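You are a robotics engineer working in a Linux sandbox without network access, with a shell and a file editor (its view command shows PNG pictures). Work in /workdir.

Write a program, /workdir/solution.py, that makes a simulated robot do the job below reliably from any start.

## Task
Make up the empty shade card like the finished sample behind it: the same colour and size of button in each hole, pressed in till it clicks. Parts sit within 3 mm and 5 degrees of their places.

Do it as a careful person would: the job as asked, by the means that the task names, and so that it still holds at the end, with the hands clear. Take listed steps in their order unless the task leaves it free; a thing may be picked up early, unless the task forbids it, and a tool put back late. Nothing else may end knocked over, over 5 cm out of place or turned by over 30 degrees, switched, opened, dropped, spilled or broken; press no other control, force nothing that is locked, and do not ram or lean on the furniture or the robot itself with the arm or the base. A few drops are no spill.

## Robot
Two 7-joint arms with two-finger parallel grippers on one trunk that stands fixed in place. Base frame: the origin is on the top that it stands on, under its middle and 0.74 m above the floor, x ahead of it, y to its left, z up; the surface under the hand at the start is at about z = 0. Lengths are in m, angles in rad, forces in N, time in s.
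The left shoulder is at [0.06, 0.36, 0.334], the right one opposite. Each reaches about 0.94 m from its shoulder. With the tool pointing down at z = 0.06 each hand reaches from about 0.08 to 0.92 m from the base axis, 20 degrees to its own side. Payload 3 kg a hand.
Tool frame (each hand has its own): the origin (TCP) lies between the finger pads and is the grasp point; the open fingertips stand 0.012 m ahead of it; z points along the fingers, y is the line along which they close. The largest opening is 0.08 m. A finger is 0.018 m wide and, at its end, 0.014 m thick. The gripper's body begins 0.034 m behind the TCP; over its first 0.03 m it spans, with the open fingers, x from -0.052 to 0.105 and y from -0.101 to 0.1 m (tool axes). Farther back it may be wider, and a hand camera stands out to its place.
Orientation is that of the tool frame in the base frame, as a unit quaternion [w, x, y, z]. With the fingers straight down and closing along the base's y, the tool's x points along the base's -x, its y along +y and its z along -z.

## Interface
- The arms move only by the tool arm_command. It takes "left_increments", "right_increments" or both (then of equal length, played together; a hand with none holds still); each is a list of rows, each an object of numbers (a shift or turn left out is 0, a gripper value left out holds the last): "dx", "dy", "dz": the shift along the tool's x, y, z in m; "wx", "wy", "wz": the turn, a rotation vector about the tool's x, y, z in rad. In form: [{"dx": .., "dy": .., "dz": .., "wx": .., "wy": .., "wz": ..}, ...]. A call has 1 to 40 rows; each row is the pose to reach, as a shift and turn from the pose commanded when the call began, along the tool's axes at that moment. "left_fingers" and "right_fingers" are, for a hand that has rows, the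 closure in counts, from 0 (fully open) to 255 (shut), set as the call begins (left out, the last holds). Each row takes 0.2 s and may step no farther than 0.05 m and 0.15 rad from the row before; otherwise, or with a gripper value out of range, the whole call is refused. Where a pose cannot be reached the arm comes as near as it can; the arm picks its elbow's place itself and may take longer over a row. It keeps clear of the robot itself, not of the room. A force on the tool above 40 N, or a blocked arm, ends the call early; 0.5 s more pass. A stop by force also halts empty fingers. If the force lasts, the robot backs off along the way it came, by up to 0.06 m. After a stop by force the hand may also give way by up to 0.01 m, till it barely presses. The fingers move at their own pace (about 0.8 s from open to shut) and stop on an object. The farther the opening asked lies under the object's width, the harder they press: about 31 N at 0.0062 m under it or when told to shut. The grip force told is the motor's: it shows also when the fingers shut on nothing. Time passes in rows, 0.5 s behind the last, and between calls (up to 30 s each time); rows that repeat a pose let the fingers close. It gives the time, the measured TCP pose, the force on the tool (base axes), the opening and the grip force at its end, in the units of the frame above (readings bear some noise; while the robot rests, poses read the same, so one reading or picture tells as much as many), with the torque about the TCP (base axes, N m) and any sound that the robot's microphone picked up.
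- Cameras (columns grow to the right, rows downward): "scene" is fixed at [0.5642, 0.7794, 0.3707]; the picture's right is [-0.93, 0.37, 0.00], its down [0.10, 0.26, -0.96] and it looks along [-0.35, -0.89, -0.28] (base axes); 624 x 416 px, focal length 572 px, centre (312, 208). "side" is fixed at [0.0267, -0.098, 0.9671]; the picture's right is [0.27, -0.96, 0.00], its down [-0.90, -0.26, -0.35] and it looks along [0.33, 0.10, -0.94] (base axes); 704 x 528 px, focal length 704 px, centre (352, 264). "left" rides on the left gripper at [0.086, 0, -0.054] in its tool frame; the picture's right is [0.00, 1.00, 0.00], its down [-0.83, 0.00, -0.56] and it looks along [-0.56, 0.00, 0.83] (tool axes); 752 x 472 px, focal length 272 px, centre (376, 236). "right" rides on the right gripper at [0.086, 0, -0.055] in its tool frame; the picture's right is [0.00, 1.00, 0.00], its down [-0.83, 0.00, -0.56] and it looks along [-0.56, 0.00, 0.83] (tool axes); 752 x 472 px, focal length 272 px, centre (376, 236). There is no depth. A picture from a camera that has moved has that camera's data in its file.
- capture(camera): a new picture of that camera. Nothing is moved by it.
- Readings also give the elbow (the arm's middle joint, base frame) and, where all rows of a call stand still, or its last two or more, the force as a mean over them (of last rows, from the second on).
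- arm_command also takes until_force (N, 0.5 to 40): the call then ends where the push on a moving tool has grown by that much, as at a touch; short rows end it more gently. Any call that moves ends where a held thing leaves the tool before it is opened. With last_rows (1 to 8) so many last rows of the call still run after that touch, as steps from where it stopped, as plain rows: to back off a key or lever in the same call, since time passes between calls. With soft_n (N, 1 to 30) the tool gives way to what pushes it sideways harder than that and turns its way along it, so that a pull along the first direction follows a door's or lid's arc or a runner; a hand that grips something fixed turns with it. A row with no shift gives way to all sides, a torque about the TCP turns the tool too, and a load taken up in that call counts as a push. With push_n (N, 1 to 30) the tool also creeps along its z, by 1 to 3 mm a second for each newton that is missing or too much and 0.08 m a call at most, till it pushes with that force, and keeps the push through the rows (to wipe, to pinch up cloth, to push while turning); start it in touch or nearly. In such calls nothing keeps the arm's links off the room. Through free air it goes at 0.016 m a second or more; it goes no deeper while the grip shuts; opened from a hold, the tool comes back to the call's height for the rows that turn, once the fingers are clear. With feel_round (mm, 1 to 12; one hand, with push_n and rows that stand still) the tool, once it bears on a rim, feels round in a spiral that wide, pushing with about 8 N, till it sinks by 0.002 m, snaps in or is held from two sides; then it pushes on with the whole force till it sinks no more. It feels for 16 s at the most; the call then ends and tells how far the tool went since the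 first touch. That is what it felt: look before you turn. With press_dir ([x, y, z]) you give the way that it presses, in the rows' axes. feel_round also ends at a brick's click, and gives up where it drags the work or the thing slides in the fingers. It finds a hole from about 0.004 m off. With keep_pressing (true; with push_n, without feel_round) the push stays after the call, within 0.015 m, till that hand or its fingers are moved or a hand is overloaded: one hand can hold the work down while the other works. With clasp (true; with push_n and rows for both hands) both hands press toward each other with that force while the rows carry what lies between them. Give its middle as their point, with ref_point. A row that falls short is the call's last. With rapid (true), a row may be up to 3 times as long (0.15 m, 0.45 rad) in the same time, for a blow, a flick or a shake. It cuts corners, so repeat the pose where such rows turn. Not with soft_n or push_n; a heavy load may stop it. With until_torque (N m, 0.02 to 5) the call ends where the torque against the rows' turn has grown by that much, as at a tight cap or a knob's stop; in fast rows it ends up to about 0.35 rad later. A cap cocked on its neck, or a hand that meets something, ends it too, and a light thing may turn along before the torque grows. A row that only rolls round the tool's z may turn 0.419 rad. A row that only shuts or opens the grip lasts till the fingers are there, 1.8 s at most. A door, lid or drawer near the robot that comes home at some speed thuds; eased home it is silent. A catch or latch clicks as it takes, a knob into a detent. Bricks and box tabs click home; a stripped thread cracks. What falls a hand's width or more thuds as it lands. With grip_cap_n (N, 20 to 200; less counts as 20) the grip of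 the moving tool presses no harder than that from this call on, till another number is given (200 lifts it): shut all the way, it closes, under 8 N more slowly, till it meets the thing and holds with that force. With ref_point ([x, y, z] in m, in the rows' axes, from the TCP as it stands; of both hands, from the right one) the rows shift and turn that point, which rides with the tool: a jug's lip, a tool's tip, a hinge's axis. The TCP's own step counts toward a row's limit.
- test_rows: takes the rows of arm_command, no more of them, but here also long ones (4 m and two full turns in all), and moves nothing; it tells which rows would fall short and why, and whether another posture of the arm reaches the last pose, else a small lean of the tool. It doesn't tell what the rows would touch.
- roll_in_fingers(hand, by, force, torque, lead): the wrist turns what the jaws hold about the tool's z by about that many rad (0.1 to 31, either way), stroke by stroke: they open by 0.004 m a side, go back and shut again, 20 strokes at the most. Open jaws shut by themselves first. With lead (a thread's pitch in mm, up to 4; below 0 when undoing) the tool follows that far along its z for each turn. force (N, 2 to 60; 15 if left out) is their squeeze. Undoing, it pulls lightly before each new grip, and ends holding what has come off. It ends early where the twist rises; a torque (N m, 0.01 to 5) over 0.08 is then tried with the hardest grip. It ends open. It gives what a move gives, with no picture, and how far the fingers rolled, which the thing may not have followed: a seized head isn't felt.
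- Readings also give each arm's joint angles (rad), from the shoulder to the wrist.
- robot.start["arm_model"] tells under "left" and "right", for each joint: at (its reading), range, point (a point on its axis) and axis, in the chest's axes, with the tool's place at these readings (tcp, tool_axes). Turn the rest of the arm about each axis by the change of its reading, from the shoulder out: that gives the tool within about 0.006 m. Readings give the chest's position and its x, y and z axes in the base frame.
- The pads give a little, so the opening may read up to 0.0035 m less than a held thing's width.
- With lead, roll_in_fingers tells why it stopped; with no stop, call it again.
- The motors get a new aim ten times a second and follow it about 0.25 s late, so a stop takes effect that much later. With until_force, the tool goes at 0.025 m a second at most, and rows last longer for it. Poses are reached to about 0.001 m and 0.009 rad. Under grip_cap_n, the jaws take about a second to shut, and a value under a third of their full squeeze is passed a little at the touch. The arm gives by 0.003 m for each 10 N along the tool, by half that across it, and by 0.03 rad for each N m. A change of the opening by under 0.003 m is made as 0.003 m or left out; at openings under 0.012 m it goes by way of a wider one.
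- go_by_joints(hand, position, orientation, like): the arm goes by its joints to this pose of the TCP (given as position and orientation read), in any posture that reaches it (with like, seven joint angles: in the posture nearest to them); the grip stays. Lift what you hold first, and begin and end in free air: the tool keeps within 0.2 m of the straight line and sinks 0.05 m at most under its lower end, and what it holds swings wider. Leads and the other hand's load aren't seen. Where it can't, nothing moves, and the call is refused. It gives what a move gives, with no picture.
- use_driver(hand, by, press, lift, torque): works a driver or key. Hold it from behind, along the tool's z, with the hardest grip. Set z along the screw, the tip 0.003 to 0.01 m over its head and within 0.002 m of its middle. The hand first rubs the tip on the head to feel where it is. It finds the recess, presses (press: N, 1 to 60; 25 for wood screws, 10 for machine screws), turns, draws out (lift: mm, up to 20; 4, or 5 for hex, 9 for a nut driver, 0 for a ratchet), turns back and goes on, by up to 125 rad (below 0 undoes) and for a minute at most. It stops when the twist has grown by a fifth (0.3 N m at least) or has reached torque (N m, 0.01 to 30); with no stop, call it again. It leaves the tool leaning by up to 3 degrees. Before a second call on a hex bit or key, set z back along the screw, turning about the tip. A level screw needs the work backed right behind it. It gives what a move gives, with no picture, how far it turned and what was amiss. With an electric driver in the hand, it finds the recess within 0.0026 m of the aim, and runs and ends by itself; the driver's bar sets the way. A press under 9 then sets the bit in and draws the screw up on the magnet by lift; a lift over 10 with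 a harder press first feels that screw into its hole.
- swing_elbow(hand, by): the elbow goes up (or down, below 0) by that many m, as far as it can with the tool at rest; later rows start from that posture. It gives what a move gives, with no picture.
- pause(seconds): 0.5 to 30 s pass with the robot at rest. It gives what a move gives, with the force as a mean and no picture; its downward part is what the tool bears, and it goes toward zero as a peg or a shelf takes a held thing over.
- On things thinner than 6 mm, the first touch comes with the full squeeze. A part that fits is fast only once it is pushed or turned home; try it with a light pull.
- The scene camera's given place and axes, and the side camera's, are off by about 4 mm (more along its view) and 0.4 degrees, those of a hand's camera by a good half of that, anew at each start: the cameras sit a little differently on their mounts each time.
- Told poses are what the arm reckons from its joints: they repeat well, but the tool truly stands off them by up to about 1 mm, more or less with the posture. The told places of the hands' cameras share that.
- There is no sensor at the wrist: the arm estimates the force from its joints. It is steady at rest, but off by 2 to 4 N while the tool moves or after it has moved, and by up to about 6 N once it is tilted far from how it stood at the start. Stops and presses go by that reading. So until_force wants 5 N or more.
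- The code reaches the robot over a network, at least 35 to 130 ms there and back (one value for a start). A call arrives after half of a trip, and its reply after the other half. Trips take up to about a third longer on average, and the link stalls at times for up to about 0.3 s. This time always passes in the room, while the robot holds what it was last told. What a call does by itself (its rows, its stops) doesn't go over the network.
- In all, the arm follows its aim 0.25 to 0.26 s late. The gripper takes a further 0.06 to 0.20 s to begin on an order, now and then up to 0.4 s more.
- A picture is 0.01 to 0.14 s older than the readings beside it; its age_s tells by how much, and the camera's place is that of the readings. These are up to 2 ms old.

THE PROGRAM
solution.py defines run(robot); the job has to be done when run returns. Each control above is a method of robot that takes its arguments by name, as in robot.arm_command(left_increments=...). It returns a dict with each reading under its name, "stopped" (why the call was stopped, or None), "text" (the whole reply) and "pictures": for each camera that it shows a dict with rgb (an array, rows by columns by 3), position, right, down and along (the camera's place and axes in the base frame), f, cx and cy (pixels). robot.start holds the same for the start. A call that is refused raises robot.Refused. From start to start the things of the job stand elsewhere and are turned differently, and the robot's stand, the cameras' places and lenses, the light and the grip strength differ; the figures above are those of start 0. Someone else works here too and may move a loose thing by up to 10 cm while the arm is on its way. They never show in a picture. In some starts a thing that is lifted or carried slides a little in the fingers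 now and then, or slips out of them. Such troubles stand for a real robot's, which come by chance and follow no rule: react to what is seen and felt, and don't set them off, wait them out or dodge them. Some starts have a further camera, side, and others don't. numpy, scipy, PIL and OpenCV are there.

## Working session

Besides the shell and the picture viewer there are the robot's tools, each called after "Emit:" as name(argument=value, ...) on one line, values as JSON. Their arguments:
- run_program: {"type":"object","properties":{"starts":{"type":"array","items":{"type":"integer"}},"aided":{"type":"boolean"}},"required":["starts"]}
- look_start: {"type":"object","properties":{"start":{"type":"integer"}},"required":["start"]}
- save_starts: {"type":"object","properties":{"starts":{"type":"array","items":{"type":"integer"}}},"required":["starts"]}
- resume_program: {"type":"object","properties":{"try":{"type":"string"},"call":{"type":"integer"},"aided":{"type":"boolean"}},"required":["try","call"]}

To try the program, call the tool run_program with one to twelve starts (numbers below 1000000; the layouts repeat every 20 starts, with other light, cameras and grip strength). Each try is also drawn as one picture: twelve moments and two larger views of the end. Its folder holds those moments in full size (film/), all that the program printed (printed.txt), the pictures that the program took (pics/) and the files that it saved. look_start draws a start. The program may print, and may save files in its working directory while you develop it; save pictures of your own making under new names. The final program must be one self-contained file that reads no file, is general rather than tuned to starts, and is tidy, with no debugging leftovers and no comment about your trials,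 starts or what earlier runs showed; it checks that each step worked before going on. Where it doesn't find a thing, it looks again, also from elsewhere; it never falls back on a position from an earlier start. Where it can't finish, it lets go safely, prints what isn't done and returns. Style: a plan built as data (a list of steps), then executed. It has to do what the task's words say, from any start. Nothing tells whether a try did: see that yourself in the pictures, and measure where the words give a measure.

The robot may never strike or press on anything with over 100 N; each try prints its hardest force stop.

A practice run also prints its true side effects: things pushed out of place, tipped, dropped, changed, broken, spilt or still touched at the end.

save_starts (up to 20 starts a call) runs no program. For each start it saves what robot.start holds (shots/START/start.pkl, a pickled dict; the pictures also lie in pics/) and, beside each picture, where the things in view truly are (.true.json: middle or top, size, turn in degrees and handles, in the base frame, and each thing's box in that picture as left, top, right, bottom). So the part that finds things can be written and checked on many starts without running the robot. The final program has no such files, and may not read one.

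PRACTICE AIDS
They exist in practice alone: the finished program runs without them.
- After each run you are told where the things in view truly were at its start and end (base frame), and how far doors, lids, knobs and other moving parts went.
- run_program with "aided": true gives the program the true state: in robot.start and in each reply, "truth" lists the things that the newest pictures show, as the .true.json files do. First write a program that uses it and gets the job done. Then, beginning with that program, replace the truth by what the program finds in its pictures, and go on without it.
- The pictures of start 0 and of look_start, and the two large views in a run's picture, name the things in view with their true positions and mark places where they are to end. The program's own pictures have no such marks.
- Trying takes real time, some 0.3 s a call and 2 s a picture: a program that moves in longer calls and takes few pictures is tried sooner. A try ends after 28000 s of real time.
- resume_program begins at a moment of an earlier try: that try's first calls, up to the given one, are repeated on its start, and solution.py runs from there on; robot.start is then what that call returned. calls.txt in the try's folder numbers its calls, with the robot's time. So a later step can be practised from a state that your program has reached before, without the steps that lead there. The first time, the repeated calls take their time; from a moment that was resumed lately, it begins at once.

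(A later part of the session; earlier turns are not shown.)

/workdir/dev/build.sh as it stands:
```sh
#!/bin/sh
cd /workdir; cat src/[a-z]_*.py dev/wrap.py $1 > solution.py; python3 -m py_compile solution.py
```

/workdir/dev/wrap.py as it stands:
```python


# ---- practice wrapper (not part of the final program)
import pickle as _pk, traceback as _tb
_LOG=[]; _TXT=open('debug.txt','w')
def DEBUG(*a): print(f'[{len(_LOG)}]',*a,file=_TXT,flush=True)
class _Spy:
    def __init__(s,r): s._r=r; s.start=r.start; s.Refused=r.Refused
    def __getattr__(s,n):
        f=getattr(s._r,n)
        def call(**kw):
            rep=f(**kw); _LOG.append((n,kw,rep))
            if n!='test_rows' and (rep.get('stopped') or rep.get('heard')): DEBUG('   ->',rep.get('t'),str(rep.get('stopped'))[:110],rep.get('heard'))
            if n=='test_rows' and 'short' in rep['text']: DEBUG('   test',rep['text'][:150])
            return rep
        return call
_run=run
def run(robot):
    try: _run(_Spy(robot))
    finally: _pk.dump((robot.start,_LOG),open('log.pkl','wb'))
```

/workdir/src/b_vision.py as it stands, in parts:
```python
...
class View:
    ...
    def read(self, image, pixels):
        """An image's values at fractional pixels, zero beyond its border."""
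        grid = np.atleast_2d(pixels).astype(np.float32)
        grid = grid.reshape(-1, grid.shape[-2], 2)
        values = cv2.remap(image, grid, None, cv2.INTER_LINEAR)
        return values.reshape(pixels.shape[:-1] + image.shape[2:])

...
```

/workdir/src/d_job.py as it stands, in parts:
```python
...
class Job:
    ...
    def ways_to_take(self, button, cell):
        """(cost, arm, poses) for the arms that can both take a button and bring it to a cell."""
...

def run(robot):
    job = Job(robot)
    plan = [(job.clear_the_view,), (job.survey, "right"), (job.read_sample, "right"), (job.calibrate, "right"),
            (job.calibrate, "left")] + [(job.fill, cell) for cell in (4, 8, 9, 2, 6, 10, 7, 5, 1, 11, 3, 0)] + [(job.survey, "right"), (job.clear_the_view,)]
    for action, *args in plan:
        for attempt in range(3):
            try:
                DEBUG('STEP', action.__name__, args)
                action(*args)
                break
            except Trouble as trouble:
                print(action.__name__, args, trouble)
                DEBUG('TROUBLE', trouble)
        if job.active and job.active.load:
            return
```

```bash
cd /workdir && ls runs runs/008_start21 && grep -v -e '->' runs/008_start21/debug.txt | head -90
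```

```text
runs:
002_start0
003_start0
004_start0
005_start7
006_start7
007_start22
007_start23
007_start28
007_start34
008_start21

runs/008_start21:
calls.txt
debug.txt
film
film.png
log.pkl
pics
printed.txt
solution.py
[0] STEP clear_the_view []
[2] STEP survey ['right']
[4] STEP read_sample ['right']
[10] STEP calibrate ['right']
[22] calib right [-0.3  0.   7.1  2.8 -0.9 -0.3] [ 0.2882 -0.0027 -1.3657] 0.29
[22] STEP calibrate ['left']
[36] calib left [ 1.  -0.8 -1.1  0.8  2.8  1.9] [ 0.2888 -0.003  -1.3719] 0.16
[36] STEP fill [4]
[43] seen right [0.26 0.19 0.03 1.23 0.  ] Button(colour='pink', size='medium', origin=array([0.25504414, 0.19050741, 0.012     ])) [-0.4 -0.2 -0. ]
[48] card 7 7 0.6666666666666666
[48] eyelet [0.26 0.06 0.03 1.13 0.  ] [-0.3  0.4]
[48] load 0.36 [-0.1  0.7  0. ] [ 0.4 -0.  14.4]
[49] press [-0.2 -0.3 -0.2] snap True
[50] STEP fill [8]
[53] seen right [0.37 0.19 0.03 0.46 0.  ] Button(colour='pink', size='large', origin=array([0.36655348, 0.19264018, 0.012     ])) [-1.7 -0.8 -0. ]
[58] card 5 5 0.725
[58] eyelet [0.21 0.05 0.03 1.07 0.  ] [-0.2 -0.5]
[58] load 0.33 [ 0.3  0.6 -0. ] [ 0.3  0.  13.5]
[59] press [ 0.2 -0.7  0.2] snap True
[60] STEP fill [9]
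[63] seen right [0.25 0.25 0.03 1.86 0.  ] Button(colour='teal', size='large', origin=array([0.25351726, 0.24827884, 0.012     ])) [-0.3 -1.2 -0. ]
[68] card 5 5 0.6808510638297872
[68] eyelet [0.22 0.   0.03 0.85 0.  ] [0.9 0.4]
[68] load 0.47 [-0.2  0.5  0. ] [-0.1  0.  13.1]
[69] press [-0.4 -0.2 -0.1] snap True
[70] STEP fill [2]
[73] seen right [0.42 0.25 0.03 1.34 0.  ] Button(colour='purple', size='small', origin=array([0.42121266, 0.25208345, 0.012     ])) [-1.7 -0.8  0. ]
[78] card 9 9 0.8260869565217391
[78] eyelet [ 0.32 -0.03  0.03  0.9   0.  ] [-0.7 -0.7]
[78] load 0.37 [-0.7  1.2  0. ] [ 0.   0.  13.8]
[79] press [ 0.1  0.2 -0.4] snap True
[80] STEP fill [6]
[83] seen right [ 0.42  0.19  0.03 -0.21  0.  ] Button(colour='purple', size='medium', origin=array([0.42247663, 0.19414511, 0.012     ])) [-2.  -0.6 -0. ]
[88] card 7 7 0.6862745098039216
[88] eyelet [ 0.28 -0.04  0.03  0.98  0.  ] [ 0.1 -1.4]
[88] load 0.37 [-1.6  1.   0. ] [ 0.   0.  13.9]
[89] press [ 0.1 -0.3 -0.1] snap True
[90] STEP fill [10]
[93] seen right [0.37 0.25 0.03 1.11 0.  ] Button(colour='purple', size='large', origin=array([0.36573545, 0.25164818, 0.012     ])) [-1.  -0.2 -0. ]
[98] card 4 4 0.7209302325581395
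[98] eyelet [ 0.23 -0.05  0.03  1.07  0.  ] [ 0.  -0.5]
[98] load 0.42 [-0.7  0.7 -0. ] [-0.2  0.  14.2]
[99] press [ 0.1  0.  -1.4] snap True
[100] STEP fill [7]
[103] seen right [0.31 0.25 0.03 1.18 0.  ] Button(colour='orange', size='medium', origin=array([0.3086889 , 0.24975365, 0.012     ])) [-1.8  0.  -0. ]
[108] card 6 6 0.5428571428571428
[108] eyelet [ 0.29 -0.09  0.03  0.88  0.  ] [-1.1 -1.6]
[108] load 0.49 [-1.5  1.1  0. ] [ 0.1  0.  13.9]
[109] press [-0.4  0.5 -1.1] snap True
[110] STEP fill [5]
[117] seen left [ 0.24 -0.18  0.03 -1.25  0.  ] Button(colour='teal', size='medium', origin=array([ 0.24007811, -0.17518114,  0.012     ])) [ 1.5  1.1 -0. ]
[122] card 6 6 0.673469387755102
[122] eyelet [ 0.27  0.01  0.03 -0.74  0.  ] [ 1.1 -0.5]
[122] load 0.43 [-1.5  0.2 -0. ] [ 0.1  0.  13.8]
[123] press [-0.3  0.4  0.1] snap True
[124] STEP fill [1]
[127] seen left [ 0.24 -0.23  0.03 -1.88  0.  ] Button(colour='teal', size='small', origin=array([ 0.23788874, -0.2335476 ,  0.012     ])) [ 2.   0.8 -0. ]
[132] card 9 9 0.7755102040816326
[132] eyelet [ 0.31  0.02  0.03 -0.94  0.  ] [-0.1 -0.4]
[132] load 0.37 [-0.3  0.   0. ] [-0.3 -0.  14.2]
[133] press [-0.2  0.1  0.1] snap True
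[134] STEP fill [11]
[137] seen left [ 0.29 -0.24  0.03 -1.2   0.  ] Button(colour='orange', size='large', origin=array([ 0.29394657, -0.2360857 ,  0.012     ])) [ 1.9  1.1 -0. ]
[142] card 7 7 0.7111111111111111
[142] eyelet [ 0.24 -0.1   0.03 -0.75  0.  ] [-1.   0.9]
[142] load 0.42 [0.1 0.1 0. ] [-0.1  0.  13.1]
[143] press [-0.9  0.2 -0. ] snap True
[144] STEP fill [3]
[147] seen left [ 0.35 -0.24  0.03 -1.12  0.  ] Button(colour='orange', size='small', origin=array([ 0.34919233, -0.23937553,  0.012     ])) [ 1.1  0.6 -0. ]
[152] card 7 7 0.7083333333333334
[152] eyelet [ 0.33 -0.08  0.03 -1.02  0.  ] [-0.3 -0.7]
[152] load 0.39 [ 0.6 -0.1  0. ] [ 0.1 -0.  13.5]
[153] press [-0.3  0.3  0.2] snap True
[154] STEP fill [0]
[157] seen left [ 0.41 -0.18  0.03 -1.    0.  ] Button(colour='pink', size='small', origin=array([ 0.40799405, -0.18372347,  0.012     ])) [ 1.1  0.4 -0. ]
[162] card 9 9 0.5909090909090909
[162] eyelet [ 0.3   0.06  0.03 -0.89  0.  ] [ 1.2 -0. ]
[162] load 0.39 [ 0.6 -0.1  0. ] [ 0.2  0.  13.9]
[163] press [0.1 0.3 0. ] snap True
[164] STEP survey ['right']
[169] STEP clear_the_view []
```

View /workdir/runs/008_start21/film.png

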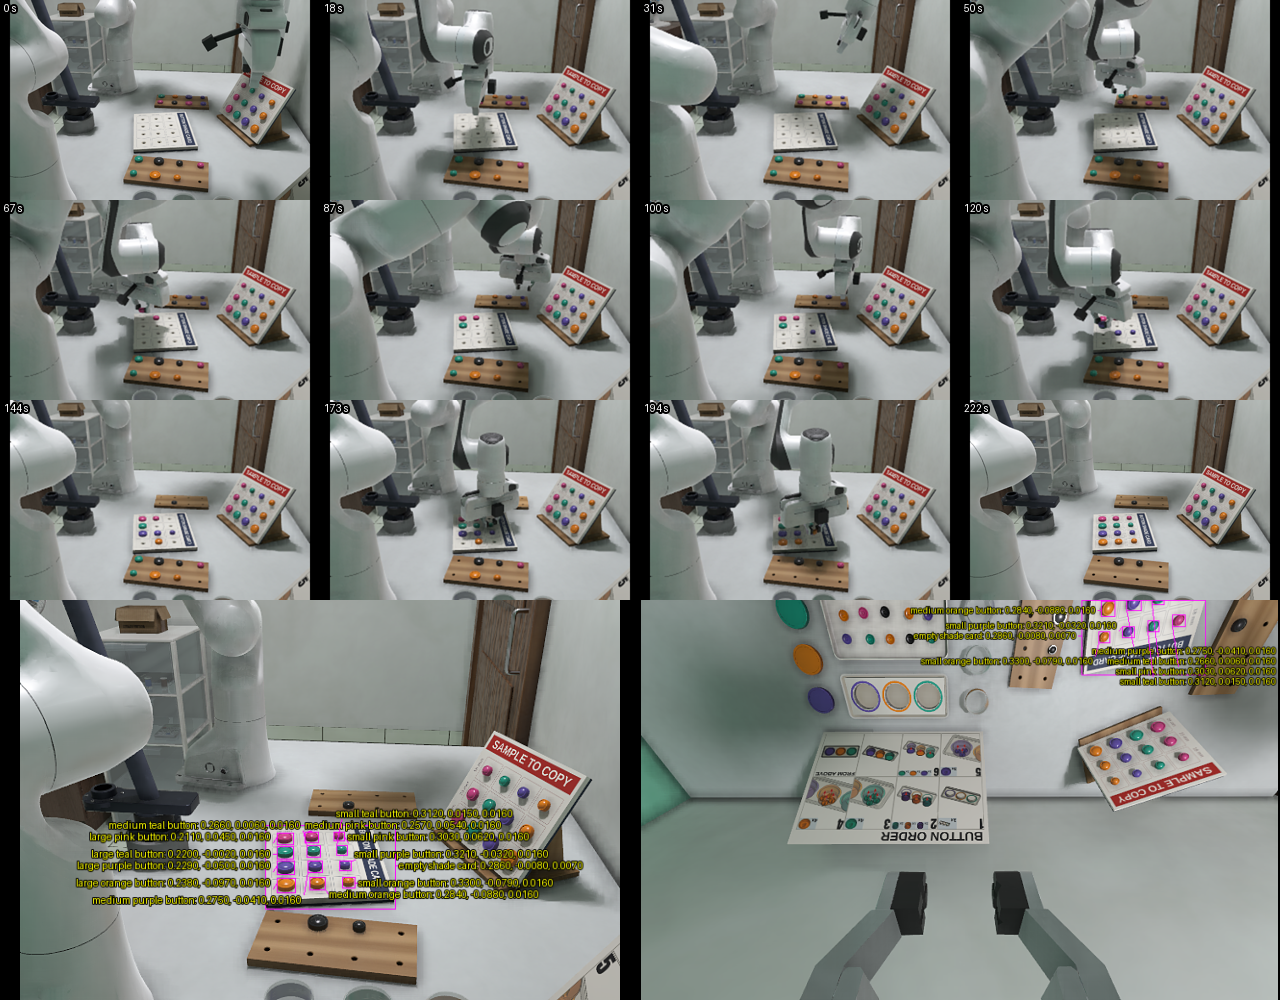

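```bash
cd /workdir && python3 - <<'E'
import pickle
s,l=pickle.load(open('runs/008_start21/log.pkl','rb'))
for i in (42,43,44,45,46,47,48):
    n,k,r=l[i]
    print(i,n,list(r.keys())[:30], len(r.get('truth',[])), list(r.get('pictures',{}).keys()))
n,k,r=l[47]
print(r['truth'][:3])
print(l[48][2]['text'])
print(l[45][2]['text'])
E
nproc; free -g; du -sh runs
```

```text
42 capture ['stopped', 'text', 'taken', 'truth', 'pictures'] 16 ['right']
43 arm_command ['stopped', 'text', 't', 'left_position', 'left_orientation', 'left_contact_force', 'left_ft_torque', 'left_width', 'left_gripper_force', 'left_joint angles', 'left_elbow', 'right_position', 'right_orientation', 'right_contact_force', 'right_ft_torque', 'right_width', 'right_gripper_force', 'right_joint angles', 'right_elbow', "right joints allow a turn about the tool's z of", 'chest position', 'chest axes', 'truth', 'pictures'] 16 []
44 arm_command ['stopped', 'text', 't', 'left_position', 'left_orientation', 'left_contact_force', 'left_ft_torque', 'left_width', 'left_gripper_force', 'left_joint angles', 'left_elbow', 'right_position', 'right_orientation', 'right_contact_force', 'right_ft_torque', 'right_width', 'right_gripper_force', 'right_joint angles', 'right_elbow', "right joints allow a turn about the tool's z of", 'chest position', 'chest axes', 'truth', 'pictures'] 16 []
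45 test_rows ['stopped', 'text', 'every row is in reach', 'truth', 'pictures'] 16 []
46 arm_command ['stopped', 'text', 't', 'left_position', 'left_orientation', 'left_contact_force', 'left_ft_torque', 'left_width', 'left_gripper_force', 'left_joint angles', 'left_elbow', 'right_position', 'right_orientation', 'right_contact_force', 'right_ft_torque', 'right_width', 'right_gripper_force', 'right_joint angles', 'right_elbow', "right joints allow a turn about the tool's z of", 'chest position', 'chest axes', 'truth', 'pictures'] 16 []
47 capture ['stopped', 'text', 'taken', 'truth', 'pictures'] 16 ['right']
48 arm_command ['stopped', 'text', 't', 'left_position', 'left_orientation', 'left_contact_force', 'left_ft_torque', 'left_width', 'left_gripper_force', 'left_joint angles', 'left_elbow', 'right_position', 'right_orientation', 'right_contact_force', 'right_ft_torque', 'right_width', 'right_gripper_force', 'right_joint angles', 'right_elbow', "right joints allow a turn about the tool's z of", 'chest position', 'chest axes', 'heard', 'stopped in row 2 (right hand)', 'truth', 'pictures'] 16 []
[{'name': 'empty shade card', 'centre': [0.287, -0.004, 0.007], 'size': [0.22, 0.19, 0.014], 'yaw': -79.0, 'tilt': 0, 'foot_top_z': [0.0, 0.014]}, {'name': 'large teal button', 'centre': [0.254, 0.248, 0.014], 'size': [0.028, 0.028, 0.017], 'yaw': 91.0, 'tilt': 0, 'foot_top_z': [0.005, 0.022]}, {'name': 'medium orange button', 'centre': [0.31, 0.25, 0.014], 'size': [0.023, 0.023, 0.017], 'yaw': 91.0, 'tilt': 0, 'foot_top_z': [0.005, 0.022]}]
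t: 57.7
left_position: [0.4193, 0.3796, 0.5608]
left_orientation: [0.001, 0.002, 1.0, -0.001]
left_contact_force: [-0.4, 0.0, -1.0]
left_ft_torque: [0.09, -0.12, -0.06]
left_width: 0.08
left_gripper_force: 0.0
left_joint angles: [-0.229, -0.576, 0.113, 2.033, 0.065, 1.679, -0.129]
left_elbow: [-0.0381, 0.3269, 0.644]
right_position: [0.2574, 0.0579, 0.0282]
right_orientation: [0.0, -0.537, 0.843, 0.002]
right_contact_force: [-1.0, -1.4, 0.6]
right_ft_torque: [0.06, 0.02, 0.19]
right_width: 0.0212
right_gripper_force: 39.0
right_joint angles: [0.161, 0.66, 0.812, 2.393, -1.094, 0.52, 0.754]
right_elbow: [0.2858, -0.2631, 0.5488]
right joints allow a turn about the tool's z of: [2.793, -4.538]
chest position: [-0.0001, -0.0001, 0.3341]
chest axes: [[1.0, 0.0, 0.0], [0.0, 1.0, 0.0], [0.0, 0.0, 1.0]]
heard: snap
stopped in row 2 (right hand): the force on the tool changed by as much as was asked; the commanded pose now lies on the row's line, as far along as the tool got
every row is in reach
2
               total        used        free      shared  buff/cache   available
Mem:               3           0           3           0           0           3
Swap:              0           0           0
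235M	runs
```

```bash
cd /workdir && python3 - <<'E'
s=open('src/d_job.py').read()
i=s.index('def run(robot):')
s=s[:i]+'''def run(robot):
    job = Job(robot)
    plan = [(job.clear_the_view,), (job.survey, "right"), (job.read_sample, "right"), (job.calibrate, "right"),
            (job.calibrate, "left")]

    def execute(plan):
        for action, *args in plan:
            for attempt in range(3):
                try:
                    DEBUG('STEP', action.__name__, args)
                    action(*args)
                    break
                except Trouble as trouble:
                    print(action.__name__, args, trouble)
                    DEBUG('TROUBLE', trouble)
                    robot.capture(camera="scene")
            if job.active and job.active.load:
                return
    execute(plan)

    def key(cell):
        ways = [w for b in job.bench.stock if b.kind == job.bench.wanted[cell] for w in job.ways_to_take(b, cell)]
        return (ways[0][1].name if ways else 'z', cell)
    execute([(job.fill, c) for c in sorted(range(12), key=key) if key(c)[0] != 'z'] + [(job.survey, "right"), (job.clear_the_view,)])
'''
open('src/d_job.py','w').write(s)
E
cat > dev/moves.py <<'E'
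"""print truth changes in a run's log"""
import pickle,sys,numpy as np
for d in sys.argv[1:]:
    s,l=pickle.load(open(d+'/log.pkl','rb'))
    print('==',d,len(l))
    last={t['name']:t for t in s.get('truth',[])}; first=dict(last)
    for i,(n,k,r) in enumerate(l):
        if n!='capture': continue
        for t in r.get('truth',[]):
            p=last.get(t['name'])
            key='centre' if 'centre' in t else 'top'
            if p is not None and key in p:
                dd=np.array(t[key])-p[key]
                isb='button' in t['name'] and 'block' not in t['name']
                normal=isb and t.get('tilt',0)<4 and (t[key][2]>0.04 or abs(t[key][2]-0.016)<0.0005)
                if (np.linalg.norm(dd)>0.005 or abs(t.get('tilt',0)-p.get('tilt',0))>3) and not normal:
                    print(i,t['name'],p[key],'->',t[key],'yaw',p.get('yaw'),t.get('yaw'),'tilt',t.get('tilt'))
            last[t['name']]=t
E
sh dev/build.sh
```

```text
(no output)
```

Emit:
run_program(starts=[42,43,44,45,51,52], aided=true)

```text
start 42: the program ran to its end; ended at 243 s after 179 calls; force stops 0; side effects: none; picture: runs/009_start42/film.png
truly, at the start (base frame, m): empty shade card middle [0.269, -0.046, 0.007], turned -165.0 degrees; large teal button middle [0.271, 0.262, 0.014], turned 65.0 degrees; medium orange button middle [0.322, 0.238, 0.014], turned 65.0 degrees; large purple button middle [0.373, 0.214, 0.014], turned 65.0 degrees; small purple button middle [0.423, 0.19, 0.014], turned 65.0 degrees; medium pink button middle [0.247, 0.209, 0.014], turned 65.0 degrees; large pink button middle [0.348, 0.161, 0.014], turned 65.0 degrees; medium purple button middle [0.398, 0.138, 0.014], turned 65.0 degrees; medium teal button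 middle [0.246, -0.239, 0.014], turned 86.0 degrees; small pink button middle [0.413, -0.251, 0.014], turned 86.0 degrees; small teal button middle [0.242, -0.297, 0.014], turned 86.0 degrees; large orange button middle [0.297, -0.301, 0.014], turned 86.0 degrees; small orange button middle [0.353, -0.305, 0.014], turned 86.0 degrees; orange button pot middle [0.455, -0.39, 0.021], turned -90.0 degrees; small black button middle [0.357, -0.247, 0.014], turned 86.0 degrees; teal button pot middle [0.37, -0.39, 0.021], turned -90.0 degrees
truly, at the end (base frame, m): empty shade card middle [0.266, -0.049, 0.007], turned -165.0 degrees; large teal button middle [0.267, 0.018, 0.016], turned 54.0 degrees; medium orange button middle [0.186, -0.052, 0.016], turned -78.0 degrees; large purple button middle [0.221, 0.005, 0.016], turned 32.0 degrees; small purple button middle [0.245, -0.085, 0.016], turned 23.0 degrees; medium pink button middle [0.326, -0.015, 0.016], turned 43.0 degrees; large pink button middle [0.347, 0.163, 0.014], turned 65.0 degrees; medium purple button middle [0.233, -0.04, 0.016], turned 35.0 degrees; medium teal button middle [0.279, -0.027, 0.016], turned 133.0 degrees; small pink button middle [0.338, -0.06, 0.016], turned 90.0 degrees; small teal button middle [0.291, -0.073, 0.016], turned 177.0 degrees; large orange button middle [0.174, -0.007, 0.016], turned -19.0 degrees; small orange button middle [0.199, -0.098, 0.016], turned 78.0 degrees
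fill [4] seen from close by, the pink button is large
fill [6] no snap
fill [6] no snap

start 43: the program ran to its end; ended at 119 s after 96 calls; force stops 0; side effects: shade purple medium is still touched; picture: runs/009_start43/film.png
truly, at the start (base frame, m): empty shade card middle [0.315, -0.052, 0.007], turned 98.0 degrees; large teal button middle [0.214, 0.2, 0.014], turned 82.0 degrees; medium orange button middle [0.269, 0.192, 0.014], turned 82.0 degrees; large purple button middle [0.325, 0.184, 0.014], turned 82.0 degrees; small purple button middle [0.38, 0.176, 0.014], turned 82.0 degrees; medium pink button middle [0.206, 0.142, 0.014], turned 82.0 degrees; large pink button middle [0.317, 0.127, 0.014], turned 82.0 degrees; medium purple button middle [0.372, 0.119, 0.014], turned 82.0 degrees; medium teal button middle [0.346, -0.236, 0.014], turned 85.0 degrees; small pink button middle [0.513, -0.252, 0.014], turned 85.0 degrees; small teal button middle [0.341, -0.294, 0.014], turned 85.0 degrees; large orange button middle [0.396, -0.299, 0.014], turned 85.0 degrees; small orange button middle [0.452, -0.304, 0.014], turned 85.0 degrees; small black button middle [0.457, -0.246, 0.014], turned 85.0 degrees; large black button middle [0.402, -0.241, 0.014], turned 85.0 degrees; button block middle [0.427, -0.273, 0.006], turned -95.0 degrees
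truly, at the end (base frame, m): empty shade card middle [0.314, -0.05, 0.007], turned 98.0 degrees; large teal button middle [0.214, 0.2, 0.014], turned 82.0 degrees; medium orange button middle [0.269, 0.192, 0.014], turned 82.0 degrees; large purple button middle [0.325, 0.184, 0.014], turned 82.0 degrees; small purple button middle [0.28, -0.024, 0.016], turned 51.0 degrees; medium pink button middle [0.205, 0.142, 0.014], turned 82.0 degrees; large pink button middle [0.316, 0.126, 0.014], turned 82.0 degrees; medium purple button middle [0.327, -0.018, 0.017], turned 67.0 degrees; medium teal button middle [0.334, -0.065, 0.016], turned 92.0 degrees; small pink button middle [0.294, -0.119, 0.016], turned 83.0 degrees; small teal button middle [0.287, -0.072, 0.016], turned 89.0 degrees; large orange button middle [0.396, -0.299, 0.014], turned 85.0 degrees; small orange button middle [0.451, -0.304, 0.014], turned 85.0 degrees; medium black button middle [0.261, 0.134, 0.014], turned 82.0 degrees; button block middle [0.293, 0.159, 0.006], turned -98.0 degrees; large black button middle [0.401, -0.241, 0.014], turned 85.0 degrees
fill [6] no snap
fill [6] no snap
fill [6] no snap

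start 44: the program ran to its end; ended at 212 s after 165 calls; force stops 0; side effects: none; picture: runs/009_start44/film.png
truly, at the start (base frame, m): empty shade card middle [0.353, -0.052, 0.007], turned -92.0 degrees; large teal button middle [0.223, 0.18, 0.014], turned 114.0 degrees; medium orange button middle [0.274, 0.203, 0.014], turned 114.0 degrees; large purple button middle [0.325, 0.226, 0.014], turned 114.0 degrees; small purple button middle [0.376, 0.249, 0.014], turned 114.0 degrees; medium pink button middle [0.247, 0.127, 0.014], turned 114.0 degrees; large pink button middle [0.349, 0.173, 0.014], turned 114.0 degrees; medium purple button middle [0.4, 0.196, 0.014], turned 114.0 degrees; medium teal button middle [0.314, -0.213, 0.014], turned 92.0 degrees; small pink button middle [0.482, -0.207, 0.014], turned 92.0 degrees; small teal button middle [0.317, -0.271, 0.014], turned 92.0 degrees; large orange button middle [0.373, -0.269, 0.014], turned 92.0 degrees; small orange button middle [0.429, -0.267, 0.014], turned 92.0 degrees; small black button middle [0.426, -0.209, 0.014], turned 92.0 degrees; orange button pot middle [0.455, -0.39, 0.021], turned -90.0 degrees; button block middle [0.399, -0.239, 0.006], turned -88.0 degrees
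truly, at the end (base frame, m): empty shade card middle [0.353, -0.052, 0.007], turned -92.0 degrees; large teal button middle [0.29, -0.031, 0.016], turned 96.0 degrees; medium orange button middle [0.333, -0.129, 0.016], turned 85.0 degrees; large purple button middle [0.288, -0.079, 0.016], turned 79.0 degrees; small purple button middle [0.382, -0.083, 0.016], turned 88.0 degrees; medium pink button middle [0.339, 0.015, 0.016], turned 115.0 degrees; large pink button middle [0.292, 0.017, 0.016], turned 91.0 degrees; medium purple button middle [0.335, -0.081, 0.016], turned 82.0 degrees; medium teal button middle [0.337, -0.033, 0.016], turned 103.0 degrees; small pink button middle [0.386, 0.013, 0.016], turned 158.0 degrees; small teal button middle [0.384, -0.035, 0.016], turned 136.0 degrees; large orange button middle [0.286, -0.127, 0.016], turned 91.0 degrees; small orange button middle [0.38, -0.131, 0.016], turned 94.0 degrees

start 45: the program ran to its end; ended at 118 s after 95 calls; force stops 0; side effects: none; picture: runs/009_start45/film.png
truly, at the start (base frame, m): empty shade card middle [0.263, -0.071, 0.007], turned -90.0 degrees; large teal button middle [0.143, 0.151, 0.014], turned 101.0 degrees; medium orange button middle [0.198, 0.162, 0.014], turned 101.0 degrees; large purple button middle [0.253, 0.173, 0.014], turned 101.0 degrees; small purple button middle [0.308, 0.183, 0.014], turned 101.0 degrees; medium pink button middle [0.154, 0.094, 0.014], turned 101.0 degrees; large pink button middle [0.264, 0.116, 0.014], turned 101.0 degrees; medium purple button middle [0.319, 0.126, 0.014], turned 101.0 degrees; medium teal button middle [0.267, -0.245, 0.014], turned 96.0 degrees; small pink button middle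 [0.434, -0.226, 0.014], turned 96.0 degrees; small teal button middle [0.273, -0.303, 0.014], turned 96.0 degrees; large orange button middle [0.329, -0.296, 0.014], turned 96.0 degrees; small orange button middle [0.384, -0.29, 0.014], turned 96.0 degrees; leaflet middle [0.579, -0.58, 0.133], turned -90.0 degrees; orange button pot middle [0.405, -0.39, 0.021], turned -90.0 degrees; finished sample card middle [0.529, -0.057, 0.091], turned -97.0 degrees
truly, at the end (base frame, m): empty shade card middle [0.263, -0.072, 0.007], turned -90.0 degrees; large teal button middle [0.143, 0.151, 0.014], turned 101.0 degrees; medium orange button middle [0.198, 0.162, 0.014], turned 101.0 degrees; large purple button middle [0.253, 0.173, 0.014], turned 101.0 degrees; small purple button middle [0.308, 0.183, 0.014], turned 101.0 degrees; medium pink button middle [0.154, 0.094, 0.014], turned 101.0 degrees; large pink button middle [0.264, 0.116, 0.014], turned 101.0 degrees; medium purple button middle [0.319, 0.126, 0.014], turned 101.0 degrees; medium teal button middle [0.246, -0.054, 0.016], turned 94.0 degrees; small pink button middle [0.293, -0.006, 0.016], turned 133.0 degrees; small teal button middle [0.293, -0.054, 0.016], turned 159.0 degrees; large orange button middle [0.199, -0.15, 0.016], turned 90.0 degrees; small orange button middle [0.293, -0.15, 0.016], turned 95.0 degrees

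start 51: the program ran to its end; ended at 244 s after 181 calls; force stops 2, the hardest at 40 N; side effects: none; picture: runs/009_start51/film.png
truly, at the start (base frame, m): empty shade card middle [0.286, -0.042, 0.007], turned -101.0 degrees; large teal button middle [0.309, 0.205, 0.014], turned 98.0 degrees; medium orange button middle [0.365, 0.212, 0.014], turned 98.0 degrees; large purple button middle [0.42, 0.22, 0.014], turned 98.0 degrees; small purple button middle [0.476, 0.227, 0.014], turned 98.0 degrees; medium pink button middle [0.317, 0.147, 0.014], turned 98.0 degrees; large pink button middle [0.428, 0.162, 0.014], turned 98.0 degrees; medium purple button middle [0.484, 0.17, 0.014], turned 98.0 degrees; medium teal button middle [0.223, -0.208, 0.014], turned 89.0 degrees; small pink button middle [0.391, -0.209, 0.014], turned 89.0 degrees; small teal button middle [0.222, -0.266, 0.014], turned 89.0 degrees; large orange button middle [0.278, -0.266, 0.014], turned 89.0 degrees; small orange button middle [0.334, -0.267, 0.014], turned 89.0 degrees; button block middle [0.397, 0.187, 0.006], turned -82.0 degrees; medium black button middle [0.373, 0.155, 0.014], turned 98.0 degrees; finished sample card middle [0.571, -0.104, 0.091], turned -82.0 degrees
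truly, at the end (base frame, m): empty shade card middle [0.285, -0.04, 0.007], turned -101.0 degrees; large teal button middle [0.226, -0.01, 0.016], turned 63.0 degrees; medium orange button middle [0.253, -0.113, 0.016], turned 56.0 degrees; large purple button middle [0.217, -0.057, 0.016], turned 59.0 degrees; small purple button middle [0.309, -0.076, 0.016], turned 91.0 degrees; medium pink button middle [0.282, 0.028, 0.016], turned 94.0 degrees; large pink button middle [0.236, 0.037, 0.016], turned 64.0 degrees; medium purple button middle [0.263, -0.066, 0.016], turned 58.0 degrees; medium teal button middle [0.272, -0.019, 0.016], turned 143.0 degrees; small pink button middle [0.328, 0.019, 0.016], turned 71.0 degrees; small teal button middle [0.319, -0.029, 0.017], turned 178.0 degrees; large orange button middle [0.207, -0.104, 0.016], turned 97.0 degrees; small orange button middle [0.3, -0.123, 0.016], turned 119.0 degrees
fill [1] the left hand did not arrive: stopped in row 15 (left hand): the held thing left the tool; the commanded pose is now the measured one
fill [1] no small teal button is in sight
fill [1] no small teal button is in sight

start 52: the program ran to its end; ended at 221 s after 171 calls; force stops 0; side effects: none; picture: runs/009_start52/film.png
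truly, at the start (base frame, m): empty shade card middle [0.325, -0.002, 0.007], turned -74.0 degrees; large teal button middle [0.223, 0.237, 0.014], turned 111.0 degrees; medium orange button middle [0.275, 0.257, 0.014], turned 111.0 degrees; large purple button middle [0.327, 0.277, 0.014], turned 111.0 degrees; small purple button middle [0.38, 0.297, 0.014], turned 111.0 degrees; medium pink button middle [0.243, 0.182, 0.014], turned 111.0 degrees; large pink button middle [0.348, 0.222, 0.014], turned 111.0 degrees; medium purple button middle [0.4, 0.242, 0.014], turned 111.0 degrees; medium teal button middle [0.317, -0.206, 0.014], turned 98.0 degrees; small pink button middle [0.483, -0.182, 0.014], turned 98.0 degrees; small teal button middle [0.325, -0.264, 0.014], turned 98.0 degrees; large orange button middle [0.381, -0.256, 0.014], turned 98.0 degrees; small orange button middle [0.436, -0.247, 0.014], turned 98.0 degrees; finished sample card middle [0.568, 0.012, 0.091], turned -88.0 degrees; leaflet middle [0.629, -0.53, 0.133], turned -90.0 degrees; orange button pot middle [0.455, -0.34, 0.021], turned -90.0 degrees
truly, at the end (base frame, m): empty shade card middle [0.324, 0.0, 0.007], turned -73.0 degrees; large teal button middle [0.257, -0.001, 0.016], turned 47.0 degrees; medium orange button middle [0.33, -0.079, 0.016], turned 86.0 degrees; large purple button middle [0.271, -0.047, 0.016], turned 90.0 degrees; small purple button middle [0.361, -0.02, 0.016], turned 71.0 degrees; medium pink button middle [0.289, 0.059, 0.016], turned 100.0 degrees; large pink button middle [0.244, 0.045, 0.016], turned 77.0 degrees; medium purple button middle [0.316, -0.033, 0.016], turned 72.0 degrees; medium teal button middle [0.302, 0.013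, 0.016], turned 110.0 degrees; small pink button middle [0.334, 0.072, 0.016], turned 129.0 degrees; small teal button middle [0.347, 0.026, 0.016], turned 117.0 degrees; large orange button middle [0.285, -0.093, 0.016], turned 98.0 degrees; small orange button middle [0.375, -0.066, 0.016], turned 105.0 degrees
fill [3] no snap
```

```bash
cd /workdir && python3 dev/moves.py runs/009_*; for s in 42 43 51 52; do echo == $s; grep -B8 -A7 TROUBLE runs/009_start$s/debug.txt | cut -c1-190 | grep -v -e '->'| head -70; done
```

```text
== runs/009_start42 179
38 button block [0.335, 0.2, 0.006] -> [0.327, -0.274, 0.006] yaw -115.0 -94.0 tilt 0
58 button block [0.327, -0.274, 0.006] -> [0.335, 0.2, 0.006] yaw -94.0 -115.0 tilt 0
63 button block [0.335, 0.2, 0.006] -> [0.327, -0.274, 0.006] yaw -115.0 -94.0 tilt 0
78 button block [0.327, -0.274, 0.006] -> [0.335, 0.2, 0.006] yaw -94.0 -115.0 tilt 0
101 button block [0.334, 0.2, 0.006] -> [0.327, -0.274, 0.006] yaw -116.0 -94.0 tilt 0
111 button block [0.327, -0.274, 0.006] -> [0.334, 0.2, 0.006] yaw -94.0 -116.0 tilt 0
118 medium purple button [0.235, -0.038, 0.045] -> [0.236, -0.042, 0.023] yaw 35.0 35.0 tilt 0
123 medium purple button [0.234, -0.039, 0.045] -> [0.236, -0.042, 0.023] yaw 35.0 35.0 tilt 9
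126 medium purple button [0.236, -0.042, 0.023] -> [0.233, -0.038, 0.046] yaw 35.0 35.0 tilt 9
151 button block [0.334, 0.2, 0.006] -> [0.327, -0.274, 0.006] yaw -115.0 -94.0 tilt 0
156 button block [0.327, -0.274, 0.006] -> [0.334, 0.2, 0.006] yaw -94.0 -115.0 tilt 0
== runs/009_start43 96
15 button block [0.427, -0.273, 0.006] -> [0.293, 0.159, 0.006] yaw -95.0 -98.0 tilt 0
38 button block [0.293, 0.159, 0.006] -> [0.427, -0.273, 0.006] yaw -98.0 -95.0 tilt 0
53 button block [0.427, -0.273, 0.006] -> [0.293, 0.159, 0.006] yaw -95.0 -98.0 tilt 0
68 button block [0.293, 0.159, 0.006] -> [0.426, -0.273, 0.006] yaw -98.0 -95.0 tilt 0
78 button block [0.426, -0.273, 0.006] -> [0.293, 0.159, 0.006] yaw -95.0 -98.0 tilt 0
85 medium purple button [0.327, -0.02, 0.048] -> [0.328, -0.02, 0.021] yaw 65.0 66.0 tilt 2
90 medium purple button [0.327, -0.019, 0.049] -> [0.327, -0.019, 0.017] yaw 66.0 67.0 tilt 1
95 medium purple button [0.327, -0.018, 0.048] -> [0.327, -0.018, 0.017] yaw 66.0 67.0 tilt 1
== runs/009_start44 165
26 button block [0.399, -0.239, 0.006] -> [0.311, 0.188, 0.006] yaw -88.0 -66.0 tilt 0
29 button block [0.311, 0.188, 0.006] -> [0.399, -0.239, 0.006] yaw -66.0 -88.0 tilt 0
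43 button block [0.399, -0.239, 0.006] -> [0.311, 0.188, 0.006] yaw -88.0 -66.0 tilt 0
48 button block [0.311, 0.188, 0.006] -> [0.399, -0.239, 0.006] yaw -66.0 -88.0 tilt 0
58 button block [0.399, -0.239, 0.006] -> [0.311, 0.188, 0.006] yaw -88.0 -66.0 tilt 0
63 button block [0.311, 0.188, 0.006] -> [0.399, -0.239, 0.006] yaw -66.0 -88.0 tilt 0
78 button block [0.399, -0.239, 0.006] -> [0.311, 0.188, 0.006] yaw -88.0 -66.0 tilt 0
88 button block [0.311, 0.188, 0.006] -> [0.399, -0.239, 0.006] yaw -66.0 -88.0 tilt 0
98 button block [0.399, -0.239, 0.006] -> [0.311, 0.188, 0.006] yaw -88.0 -66.0 tilt 0
103 button block [0.311, 0.188, 0.006] -> [0.399, -0.239, 0.006] yaw -66.0 -88.0 tilt 0
108 button block [0.399, -0.239, 0.006] -> [0.311, 0.188, 0.006] yaw -88.0 -66.0 tilt 0
123 button block [0.311, 0.188, 0.006] -> [0.399, -0.239, 0.006] yaw -66.0 -88.0 tilt 0
142 button block [0.399, -0.239, 0.006] -> [0.311, 0.188, 0.006] yaw -88.0 -66.0 tilt 0
147 button block [0.311, 0.188, 0.006] -> [0.399, -0.239, 0.006] yaw -66.0 -88.0 tilt 0
152 button block [0.399, -0.239, 0.006] -> [0.311, 0.188, 0.006] yaw -88.0 -66.0 tilt 0
162 button block [0.31, 0.188, 0.006] -> [0.399, -0.239, 0.006] yaw -66.0 -88.0 tilt 0
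== runs/009_start45 95
38 button block [0.231, 0.139, 0.006] -> [0.353, -0.264, 0.006] yaw -79.0 -84.0 tilt 0
63 button block [0.353, -0.264, 0.006] -> [0.231, 0.139, 0.006] yaw -84.0 -79.0 tilt 0
68 button block [0.231, 0.139, 0.006] -> [0.353, -0.264, 0.006] yaw -79.0 -84.0 tilt 0
87 button block [0.353, -0.264, 0.006] -> [0.231, 0.139, 0.006] yaw -84.0 -79.0 tilt 0
== runs/009_start51 181
9 button block [0.397, 0.187, 0.006] -> [0.307, -0.238, 0.006] yaw -82.0 -91.0 tilt 0
26 button block [0.307, -0.238, 0.006] -> [0.397, 0.187, 0.006] yaw -91.0 -82.0 tilt 0
29 button block [0.397, 0.187, 0.006] -> [0.307, -0.238, 0.006] yaw -82.0 -91.0 tilt 0
43 button block [0.307, -0.238, 0.006] -> [0.397, 0.187, 0.006] yaw -91.0 -82.0 tilt 0
48 button block [0.397, 0.187, 0.006] -> [0.306, -0.237, 0.006] yaw -82.0 -90.0 tilt 0
53 small teal button [0.222, -0.266, 0.014] -> [0.319, -0.03, 0.017] yaw 90.0 178.0 tilt 0
57 button block [0.306, -0.237, 0.006] -> [0.397, 0.187, 0.006] yaw -90.0 -82.0 tilt 0
76 button block [0.397, 0.187, 0.006] -> [0.306, -0.237, 0.006] yaw -82.0 -90.0 tilt 0
92 button block [0.306, -0.237, 0.006] -> [0.397, 0.187, 0.006] yaw -90.0 -82.0 tilt 0
106 button block [0.397, 0.187, 0.006] -> [0.306, -0.237, 0.006] yaw -82.0 -90.0 tilt 0
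116 button block [0.306, -0.237, 0.006] -> [0.397, 0.187, 0.006] yaw -90.0 -82.0 tilt 0
121 button block [0.397, 0.187, 0.006] -> [0.306, -0.237, 0.006] yaw -82.0 -90.0 tilt 0
126 button block [0.306, -0.237, 0.006] -> [0.397, 0.187, 0.006] yaw -90.0 -82.0 tilt 0
131 button block [0.397, 0.187, 0.006] -> [0.306, -0.237, 0.006] yaw -82.0 -90.0 tilt 0
136 button block [0.306, -0.237, 0.006] -> [0.397, 0.187, 0.006] yaw -90.0 -82.0 tilt 0
161 button block [0.397, 0.187, 0.006] -> [0.306, -0.237, 0.006] yaw -82.0 -90.0 tilt 0
== runs/009_start52 171
26 button block [0.404, -0.223, 0.006] -> [0.312, 0.239, 0.006] yaw -82.0 -69.0 tilt 0
29 button block [0.312, 0.239, 0.006] -> [0.404, -0.223, 0.006] yaw -69.0 -82.0 tilt 0
43 button block [0.404, -0.223, 0.006] -> [0.312, 0.239, 0.006] yaw -82.0 -69.0 tilt 0
69 button block [0.312, 0.239, 0.006] -> [0.404, -0.223, 0.006] yaw -69.0 -82.0 tilt 0
76 small orange button [0.374, -0.068, 0.044] -> [0.38, -0.071, 0.023] yaw 110.0 105.0 tilt 8
79 small orange button [0.38, -0.071, 0.023] -> [0.374, -0.065, 0.048] yaw 105.0 106.0 tilt 8
89 button block [0.404, -0.223, 0.006] -> [0.312, 0.239, 0.006] yaw -82.0 -69.0 tilt 0
99 button block [0.312, 0.239, 0.006] -> [0.404, -0.223, 0.006] yaw -69.0 -82.0 tilt 0
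104 button block [0.404, -0.223, 0.006] -> [0.312, 0.239, 0.006] yaw -82.0 -69.0 tilt 0
119 button block [0.312, 0.239, 0.006] -> [0.404, -0.223, 0.006] yaw -69.0 -82.0 tilt 0
138 button block [0.404, -0.223, 0.006] -> [0.312, 0.239, 0.006] yaw -82.0 -69.0 tilt 0
153 button block [0.312, 0.239, 0.006] -> [0.404, -0.223, 0.006] yaw -69.0 -82.0 tilt 0
158 button block [0.404, -0.223, 0.006] -> [0.312, 0.239, 0.006] yaw -82.0 -69.0 tilt 0
168 button block [0.313, 0.239, 0.006] -> [0.404, -0.223, 0.006] yaw -69.0 -82.0 tilt 0
== 42
[69] seen left [ 0.35 -0.3   0.03 -1.16  0.  ] Button(colour='orange', size='small', origin=array([ 0.35363079, -0.30454235,  0.012     ])) [ 1.4 -0.7 -0. ]
[74] card 7 7 0.7111111111111111
[74] eyelet [ 0.2  -0.1   0.03 -1.27  0.  ] [ 0.5 -0. ]
[74] load 0.4 [0.3 0.2 0. ] [ 0.2  0.  13.6]
[75] press [-0.1  0.4 -0.7] snap True
[76] STEP fill [4]
[79] seen left [ 0.35  0.16  0.03 -0.6   0.  ] Button(colour='pink', size='large', origin=array([0.34804127, 0.16239474, 0.012     ])) [-2.1  0.5 -0. ]
[79] TROUBLE seen from close by, the pink button is large
[80] STEP fill [4]
[87] seen right [0.25 0.21 0.03 1.25 0.  ] Button(colour='pink', size='medium', origin=array([0.24522028, 0.21062234, 0.012     ])) [-3.1  0.1 -0. ]
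[92] card 7 7 0.8387096774193549
[92] eyelet [ 0.33 -0.01  0.03  0.91  0.  ] [-1.8  1.4]
[92] load 0.43 [-0.6  1.   0. ] [-0.7 -0.  14. ]
[93] press [-0.1  0.6 -1.1] snap True
--
[108] press [-0.1  0.2 -0.5] snap True
[109] STEP fill [6]
[112] seen left [ 0.4   0.14  0.03 -0.58  0.  ] Button(colour='purple', size='medium', origin=array([0.3977894 , 0.13823714, 0.012     ])) [-2.1  0.7 -0. ]
[117] card 10 10 None
[117] eyelet [ 0.23 -0.04  0.03 -1.16  0.  ] [-0.5 -0.3]
[117] load 0.34 [ 4.9  0.1 -0. ] [-0.2  0.  13.7]
[118] press [0.4 0.9 9.7] None True
[118] TROUBLE no snap
[119] STEP fill [6]
[122] card 10 10 None
[122] eyelet [ 0.23 -0.04  0.03 -1.16  0.  ] [ 0.1 -0.3]
[122] load 0.34 [ 4.1 -0.   0. ] [-0.2  0.  13.7]
[123] press [ 0.3 -0.2  8.6] None True
[123] TROUBLE no snap
[124] STEP fill [6]
[127] card 10 10 None
[127] eyelet [ 0.23 -0.04  0.03 -1.16  0.  ] [-0.1 -0.1]
[127] load 0.24 [ 1.9 -0.4  0. ] [-0.2  0.  13.7]
[128] press [-0.3  0.4  1.4] snap True
[129] STEP fill [7]
== 43
[75] press [ 0.6 -0.2 -1.4] snap True
[76] STEP fill [6]
[79] seen left [ 0.37  0.12  0.03 -0.66  0.  ] Button(colour='purple', size='medium', origin=array([0.37170329, 0.11777484, 0.012     ])) [-0.3  0.2 -0. ]
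[84] card 7 7 0.6666666666666666
[84] eyelet [ 0.33 -0.02  0.03 -0.96  0.  ] [0.1 1.4]
[84] load 0.46 [ 1.7 -0.6  0. ] [ 0.4 -0.  13.7]
[85] press [-0.1  0.2  3.9] None True
[85] TROUBLE no snap
[86] STEP fill [6]
[89] card 7 7 0.696969696969697
[89] eyelet [ 0.33 -0.02  0.03 -0.96  0.  ] [ 0.1 -0.3]
[89] load 0.42 [-1.2 -0.6 -0. ] [ 0.4 -0.  13.7]
[90] press [ 0.2 -0.5 -0.3] None True
[90] TROUBLE no snap
[91] STEP fill [6]
[94] card 7 7 0.7272727272727273
[94] eyelet [ 0.33 -0.02  0.03 -0.96  0.  ] [-0.6  0.8]
[94] load 0.45 [-1.3 -0.6 -0. ] [ 0.4 -0.  13.7]
[95] press [ 0.2 -0.9 -0.2] None True
[95] TROUBLE no snap
== 51
[44] card 5 5 None
[44] eyelet [ 0.33  0.02  0.03 -0.91  0.  ] [ 0.6 -0.5]
[44] load 0.31 [ 0.7 -0.1  0. ] [ 0.6 -0.  13.7]
[45] press [-0.3  0.4 -0.3] snap True
[46] STEP fill [1]
[49] seen left [ 0.22 -0.27  0.03 -2.52  0.  ] Button(colour='teal', size='small', origin=array([ 0.22159125, -0.26504886,  0.012     ])) [-2.4  1.9 -0. ]
[53] TROUBLE the left hand did not arrive: stopped in row 15 (left hand): the held thing left the tool; the commanded pose is now the measured one
[54] STEP fill [1]
[54] LOST 0.0
[61] TROUBLE no small teal button is in sight
[62] STEP fill [1]
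[68] TROUBLE no small teal button is in sight
[69] STEP fill [2]
[72] seen right [0.47 0.23 0.03 0.96 0.  ] Button(colour='purple', size='small', origin=array([0.4746834 , 0.22596941, 0.012     ])) [ 0.4  0.3 -0. ]
[77] card 7 7 0.7045454545454546
[77] eyelet [ 0.31 -0.08  0.03  0.85  0.  ] [-0.6  0.7]
[77] load 0.32 [-0.1  0.4  0. ] [ 0.2  0.  13.7]
[78] press [-0.3 -0.6  0.6] snap True
== 52
[65] press [ 0.1 -0.1 -1. ] snap False
[66] STEP fill [3]
[70] seen left [ 0.44 -0.25  0.03 -1.01  0.  ] Button(colour='orange', size='small', origin=array([ 0.43683222, -0.24800515,  0.012     ])) [-0.4 -1.1  0. ]
[75] card 6 6 0.7058823529411765
[75] eyelet [ 0.38 -0.07  0.03 -0.79  0.  ] [1.2 2. ]
[75] load 0.35 [ 5.8 -0.5 -0. ] [ 0.4 -0.  14.1]
[76] press [ 0.7 -0.9  6.5] None True
[76] TROUBLE no snap
[77] STEP fill [3]
[80] card 7 7 0.74
[80] eyelet [ 0.38 -0.07  0.03 -0.78  0.  ] [ 0.4 -0.4]
[80] load 0.2 [-1.  -0.1 -0. ] [ 0.4 -0.  14.1]
[81] press [ 0.3 -0.6 -0.3] snap True
[82] STEP fill [5]
```

```bash
cd /workdir && sed -i "s/if n!='capture': continue/if n!='capture': continue/; s/            p=last.get(t\['name'\])/            if t['name']=='button block': t=dict(t,name='block '+'RL'[t['centre'][1]>-0.04])\n            p=last.get(t['name'])/" dev/moves.py && grep -e '->' runs/009_start51/debug.txt | grep -v snap | cut -c1-220; grep -n 'test' runs/009_start51/debug.txt | cut -c1-200; cat > dev/loads.py <<'E'
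"""true position of the held button in the tool at each picture"""
import pickle,sys,numpy as np
from scipy.spatial.transform import Rotation as R
for d in sys.argv[1:]:
    s,l=pickle.load(open(d+'/log.pkl','rb'))
    print('==',d,len(l))
    st=s
    for i,(n,k,r) in enumerate(l):
        if 'left_position' in r: st=r
        if n!='capture' or k['camera'] not in('left','right'): continue
        h=k['camera']
        if st[h+'_gripper_force']<10: continue
        w,x,y,z=st[h+'_orientation']; A=R.from_quat([x,y,z,w]).as_matrix(); p=np.array(st[h+'_position'])
        for t in r.get('truth',[]):
            if t['name'].endswith('button') and np.linalg.norm(np.array(t['centre'])-p)<0.025:
                o=(np.array(t['centre'])-(0,0,0.0015)-p)@A*1e3
                if abs(o[2]-13.6)>1.3 or abs(o[0])>1.6 or t['tilt']>1: print(i,h,t['name'],np.round(o,1),t['tilt'],st[h+'_width'],st[h+'_gripper_force'])
E
python3 dev/loads.py runs/008* runs/009*
```

```text
[53]    -> 66.3 stopped in row 15 (left hand): the held thing left the tool; the commanded pose is now the measured one None
[85]    -> 110.7 stopped in row 1 (right hand): the force on the tool passed its limit at 40 N (the readings are from after the None
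32:[80]    test right hand would fall short: row 3 (row 3: joint 4 at its end (1 is at the shoulder); short by 0.012 m and 0.035 rad; another posture of the arm reach
== runs/008_start21 171
== runs/009_start42 179
91 right medium pink button [ 0.1 -0.5 13.3] 2 0.0217 35.8
116 left medium purple button [-0.3 -0.6 16.2] 0 0.0215 34.6
121 left medium purple button [-0.6 -0.4 15.9] 1 0.0215 34.9
126 left medium purple button [ 0.9 -0.9 15.4] 9 0.0215 35.0
== runs/009_start43 96
53 left small teal button [ 1.5  0.7 13.2] 2 0.0164 32.5
83 left medium purple button [ 1.7  0.6 13.5] 0 0.0217 31.4
88 left medium purple button [ 1.4  0.5 13. ] 2 0.0217 32.1
93 left medium purple button [ 1.5  0.6 11.8] 1 0.0217 32.2
== runs/009_start44 165
43 left small pink button [-1.1  0.2 14.1] 2 0.0167 31.0
== runs/009_start45 95
== runs/009_start51 181
121 left medium purple button [-2.1  0.3 12.6] 0 0.0216 28.7
151 left large teal button [-1.7  0.1 14.4] 0 0.0263 28.6
171 left large orange button [-2.   0.3 13.7] 2 0.0266 29.3
== runs/009_start52 171
53 left small teal button [ 0.3 -0.5 12.5] 2 0.017 24.8
74 left small orange button [ 1.8  0.3 17.8] 3 0.0165 23.5
79 left small orange button [ 2.  -0.1 13.2] 8 0.0167 23.8
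109 left large pink button [ 1.7 -0.4 13. ] 0 0.027 24.2
```

```bash
cd /workdir && ls runs/009_start45/pics | head -40; cat dev/mont.py; cat runs/009_start51/calls.txt | sed -n 50,75p | cut -c1-200
```

```text
000_left.json
000_left.png
000_right.json
000_right.png
000_scene.json
000_scene.png
000_side.json
000_side.png
005_right.json
005_right.png
009_right.json
009_right.png
012_right.json
012_right.png
015_right.json
015_right.png
019_right.json
019_right.png
022_right.json
022_right.png
025_right.json
025_right.png
032_left.json
032_left.png
035_left.json
035_left.png
039_left.json
039_left.png
042_left.json
042_left.png
046_left.json
046_left.png
052_left.json
052_left.png
058_left.json
058_left.png
064_left.json
064_left.png
070_left.json
070_left.png
import sys
from PIL import Image
def mont(files,out,cols=2,crop=None,scale=1):
    ims=[Image.open(f).convert('RGB') if isinstance(f,str) else Image.fromarray(f) for f in files]
    if crop: ims=[i.crop(crop) for i in ims]
    ims=[i.resize((int(i.width*scale),int(i.height*scale)),Image.BICUBIC) for i in ims]
    W=max(i.width for i in ims);H=max(i.height for i in ims)
    im=Image.new('RGB',(W*cols,H*((len(ims)+cols-1)//cols)))
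    for k,i in enumerate(ims): im.paste(i,(k%cols*W,k//cols*H))
    im.save(out)
50 61.3 s arm_command
51 62.6 s arm_command
52 62.7 s test_rows
53 66.3 s arm_command
54 66.3 s capture
55 66.4 s capture
56 66.5 s test_rows
57 68.7 s arm_command
58 68.8 s capture
59 72.1 s arm_command
60 74.7 s arm_command
61 74.8 s capture
62 75.7 s capture
63 78.2 s arm_command
64 81.0 s arm_command
65 81.1 s capture
66 84.3 s arm_command
67 87.0 s arm_command
68 87.1 s capture
69 87.9 s capture
70 88.2 s test_rows
71 91.2 s arm_command
72 91.2 s capture
73 93.4 s arm_command
74 94.7 s arm_command
75 94.8 s test_rows
```

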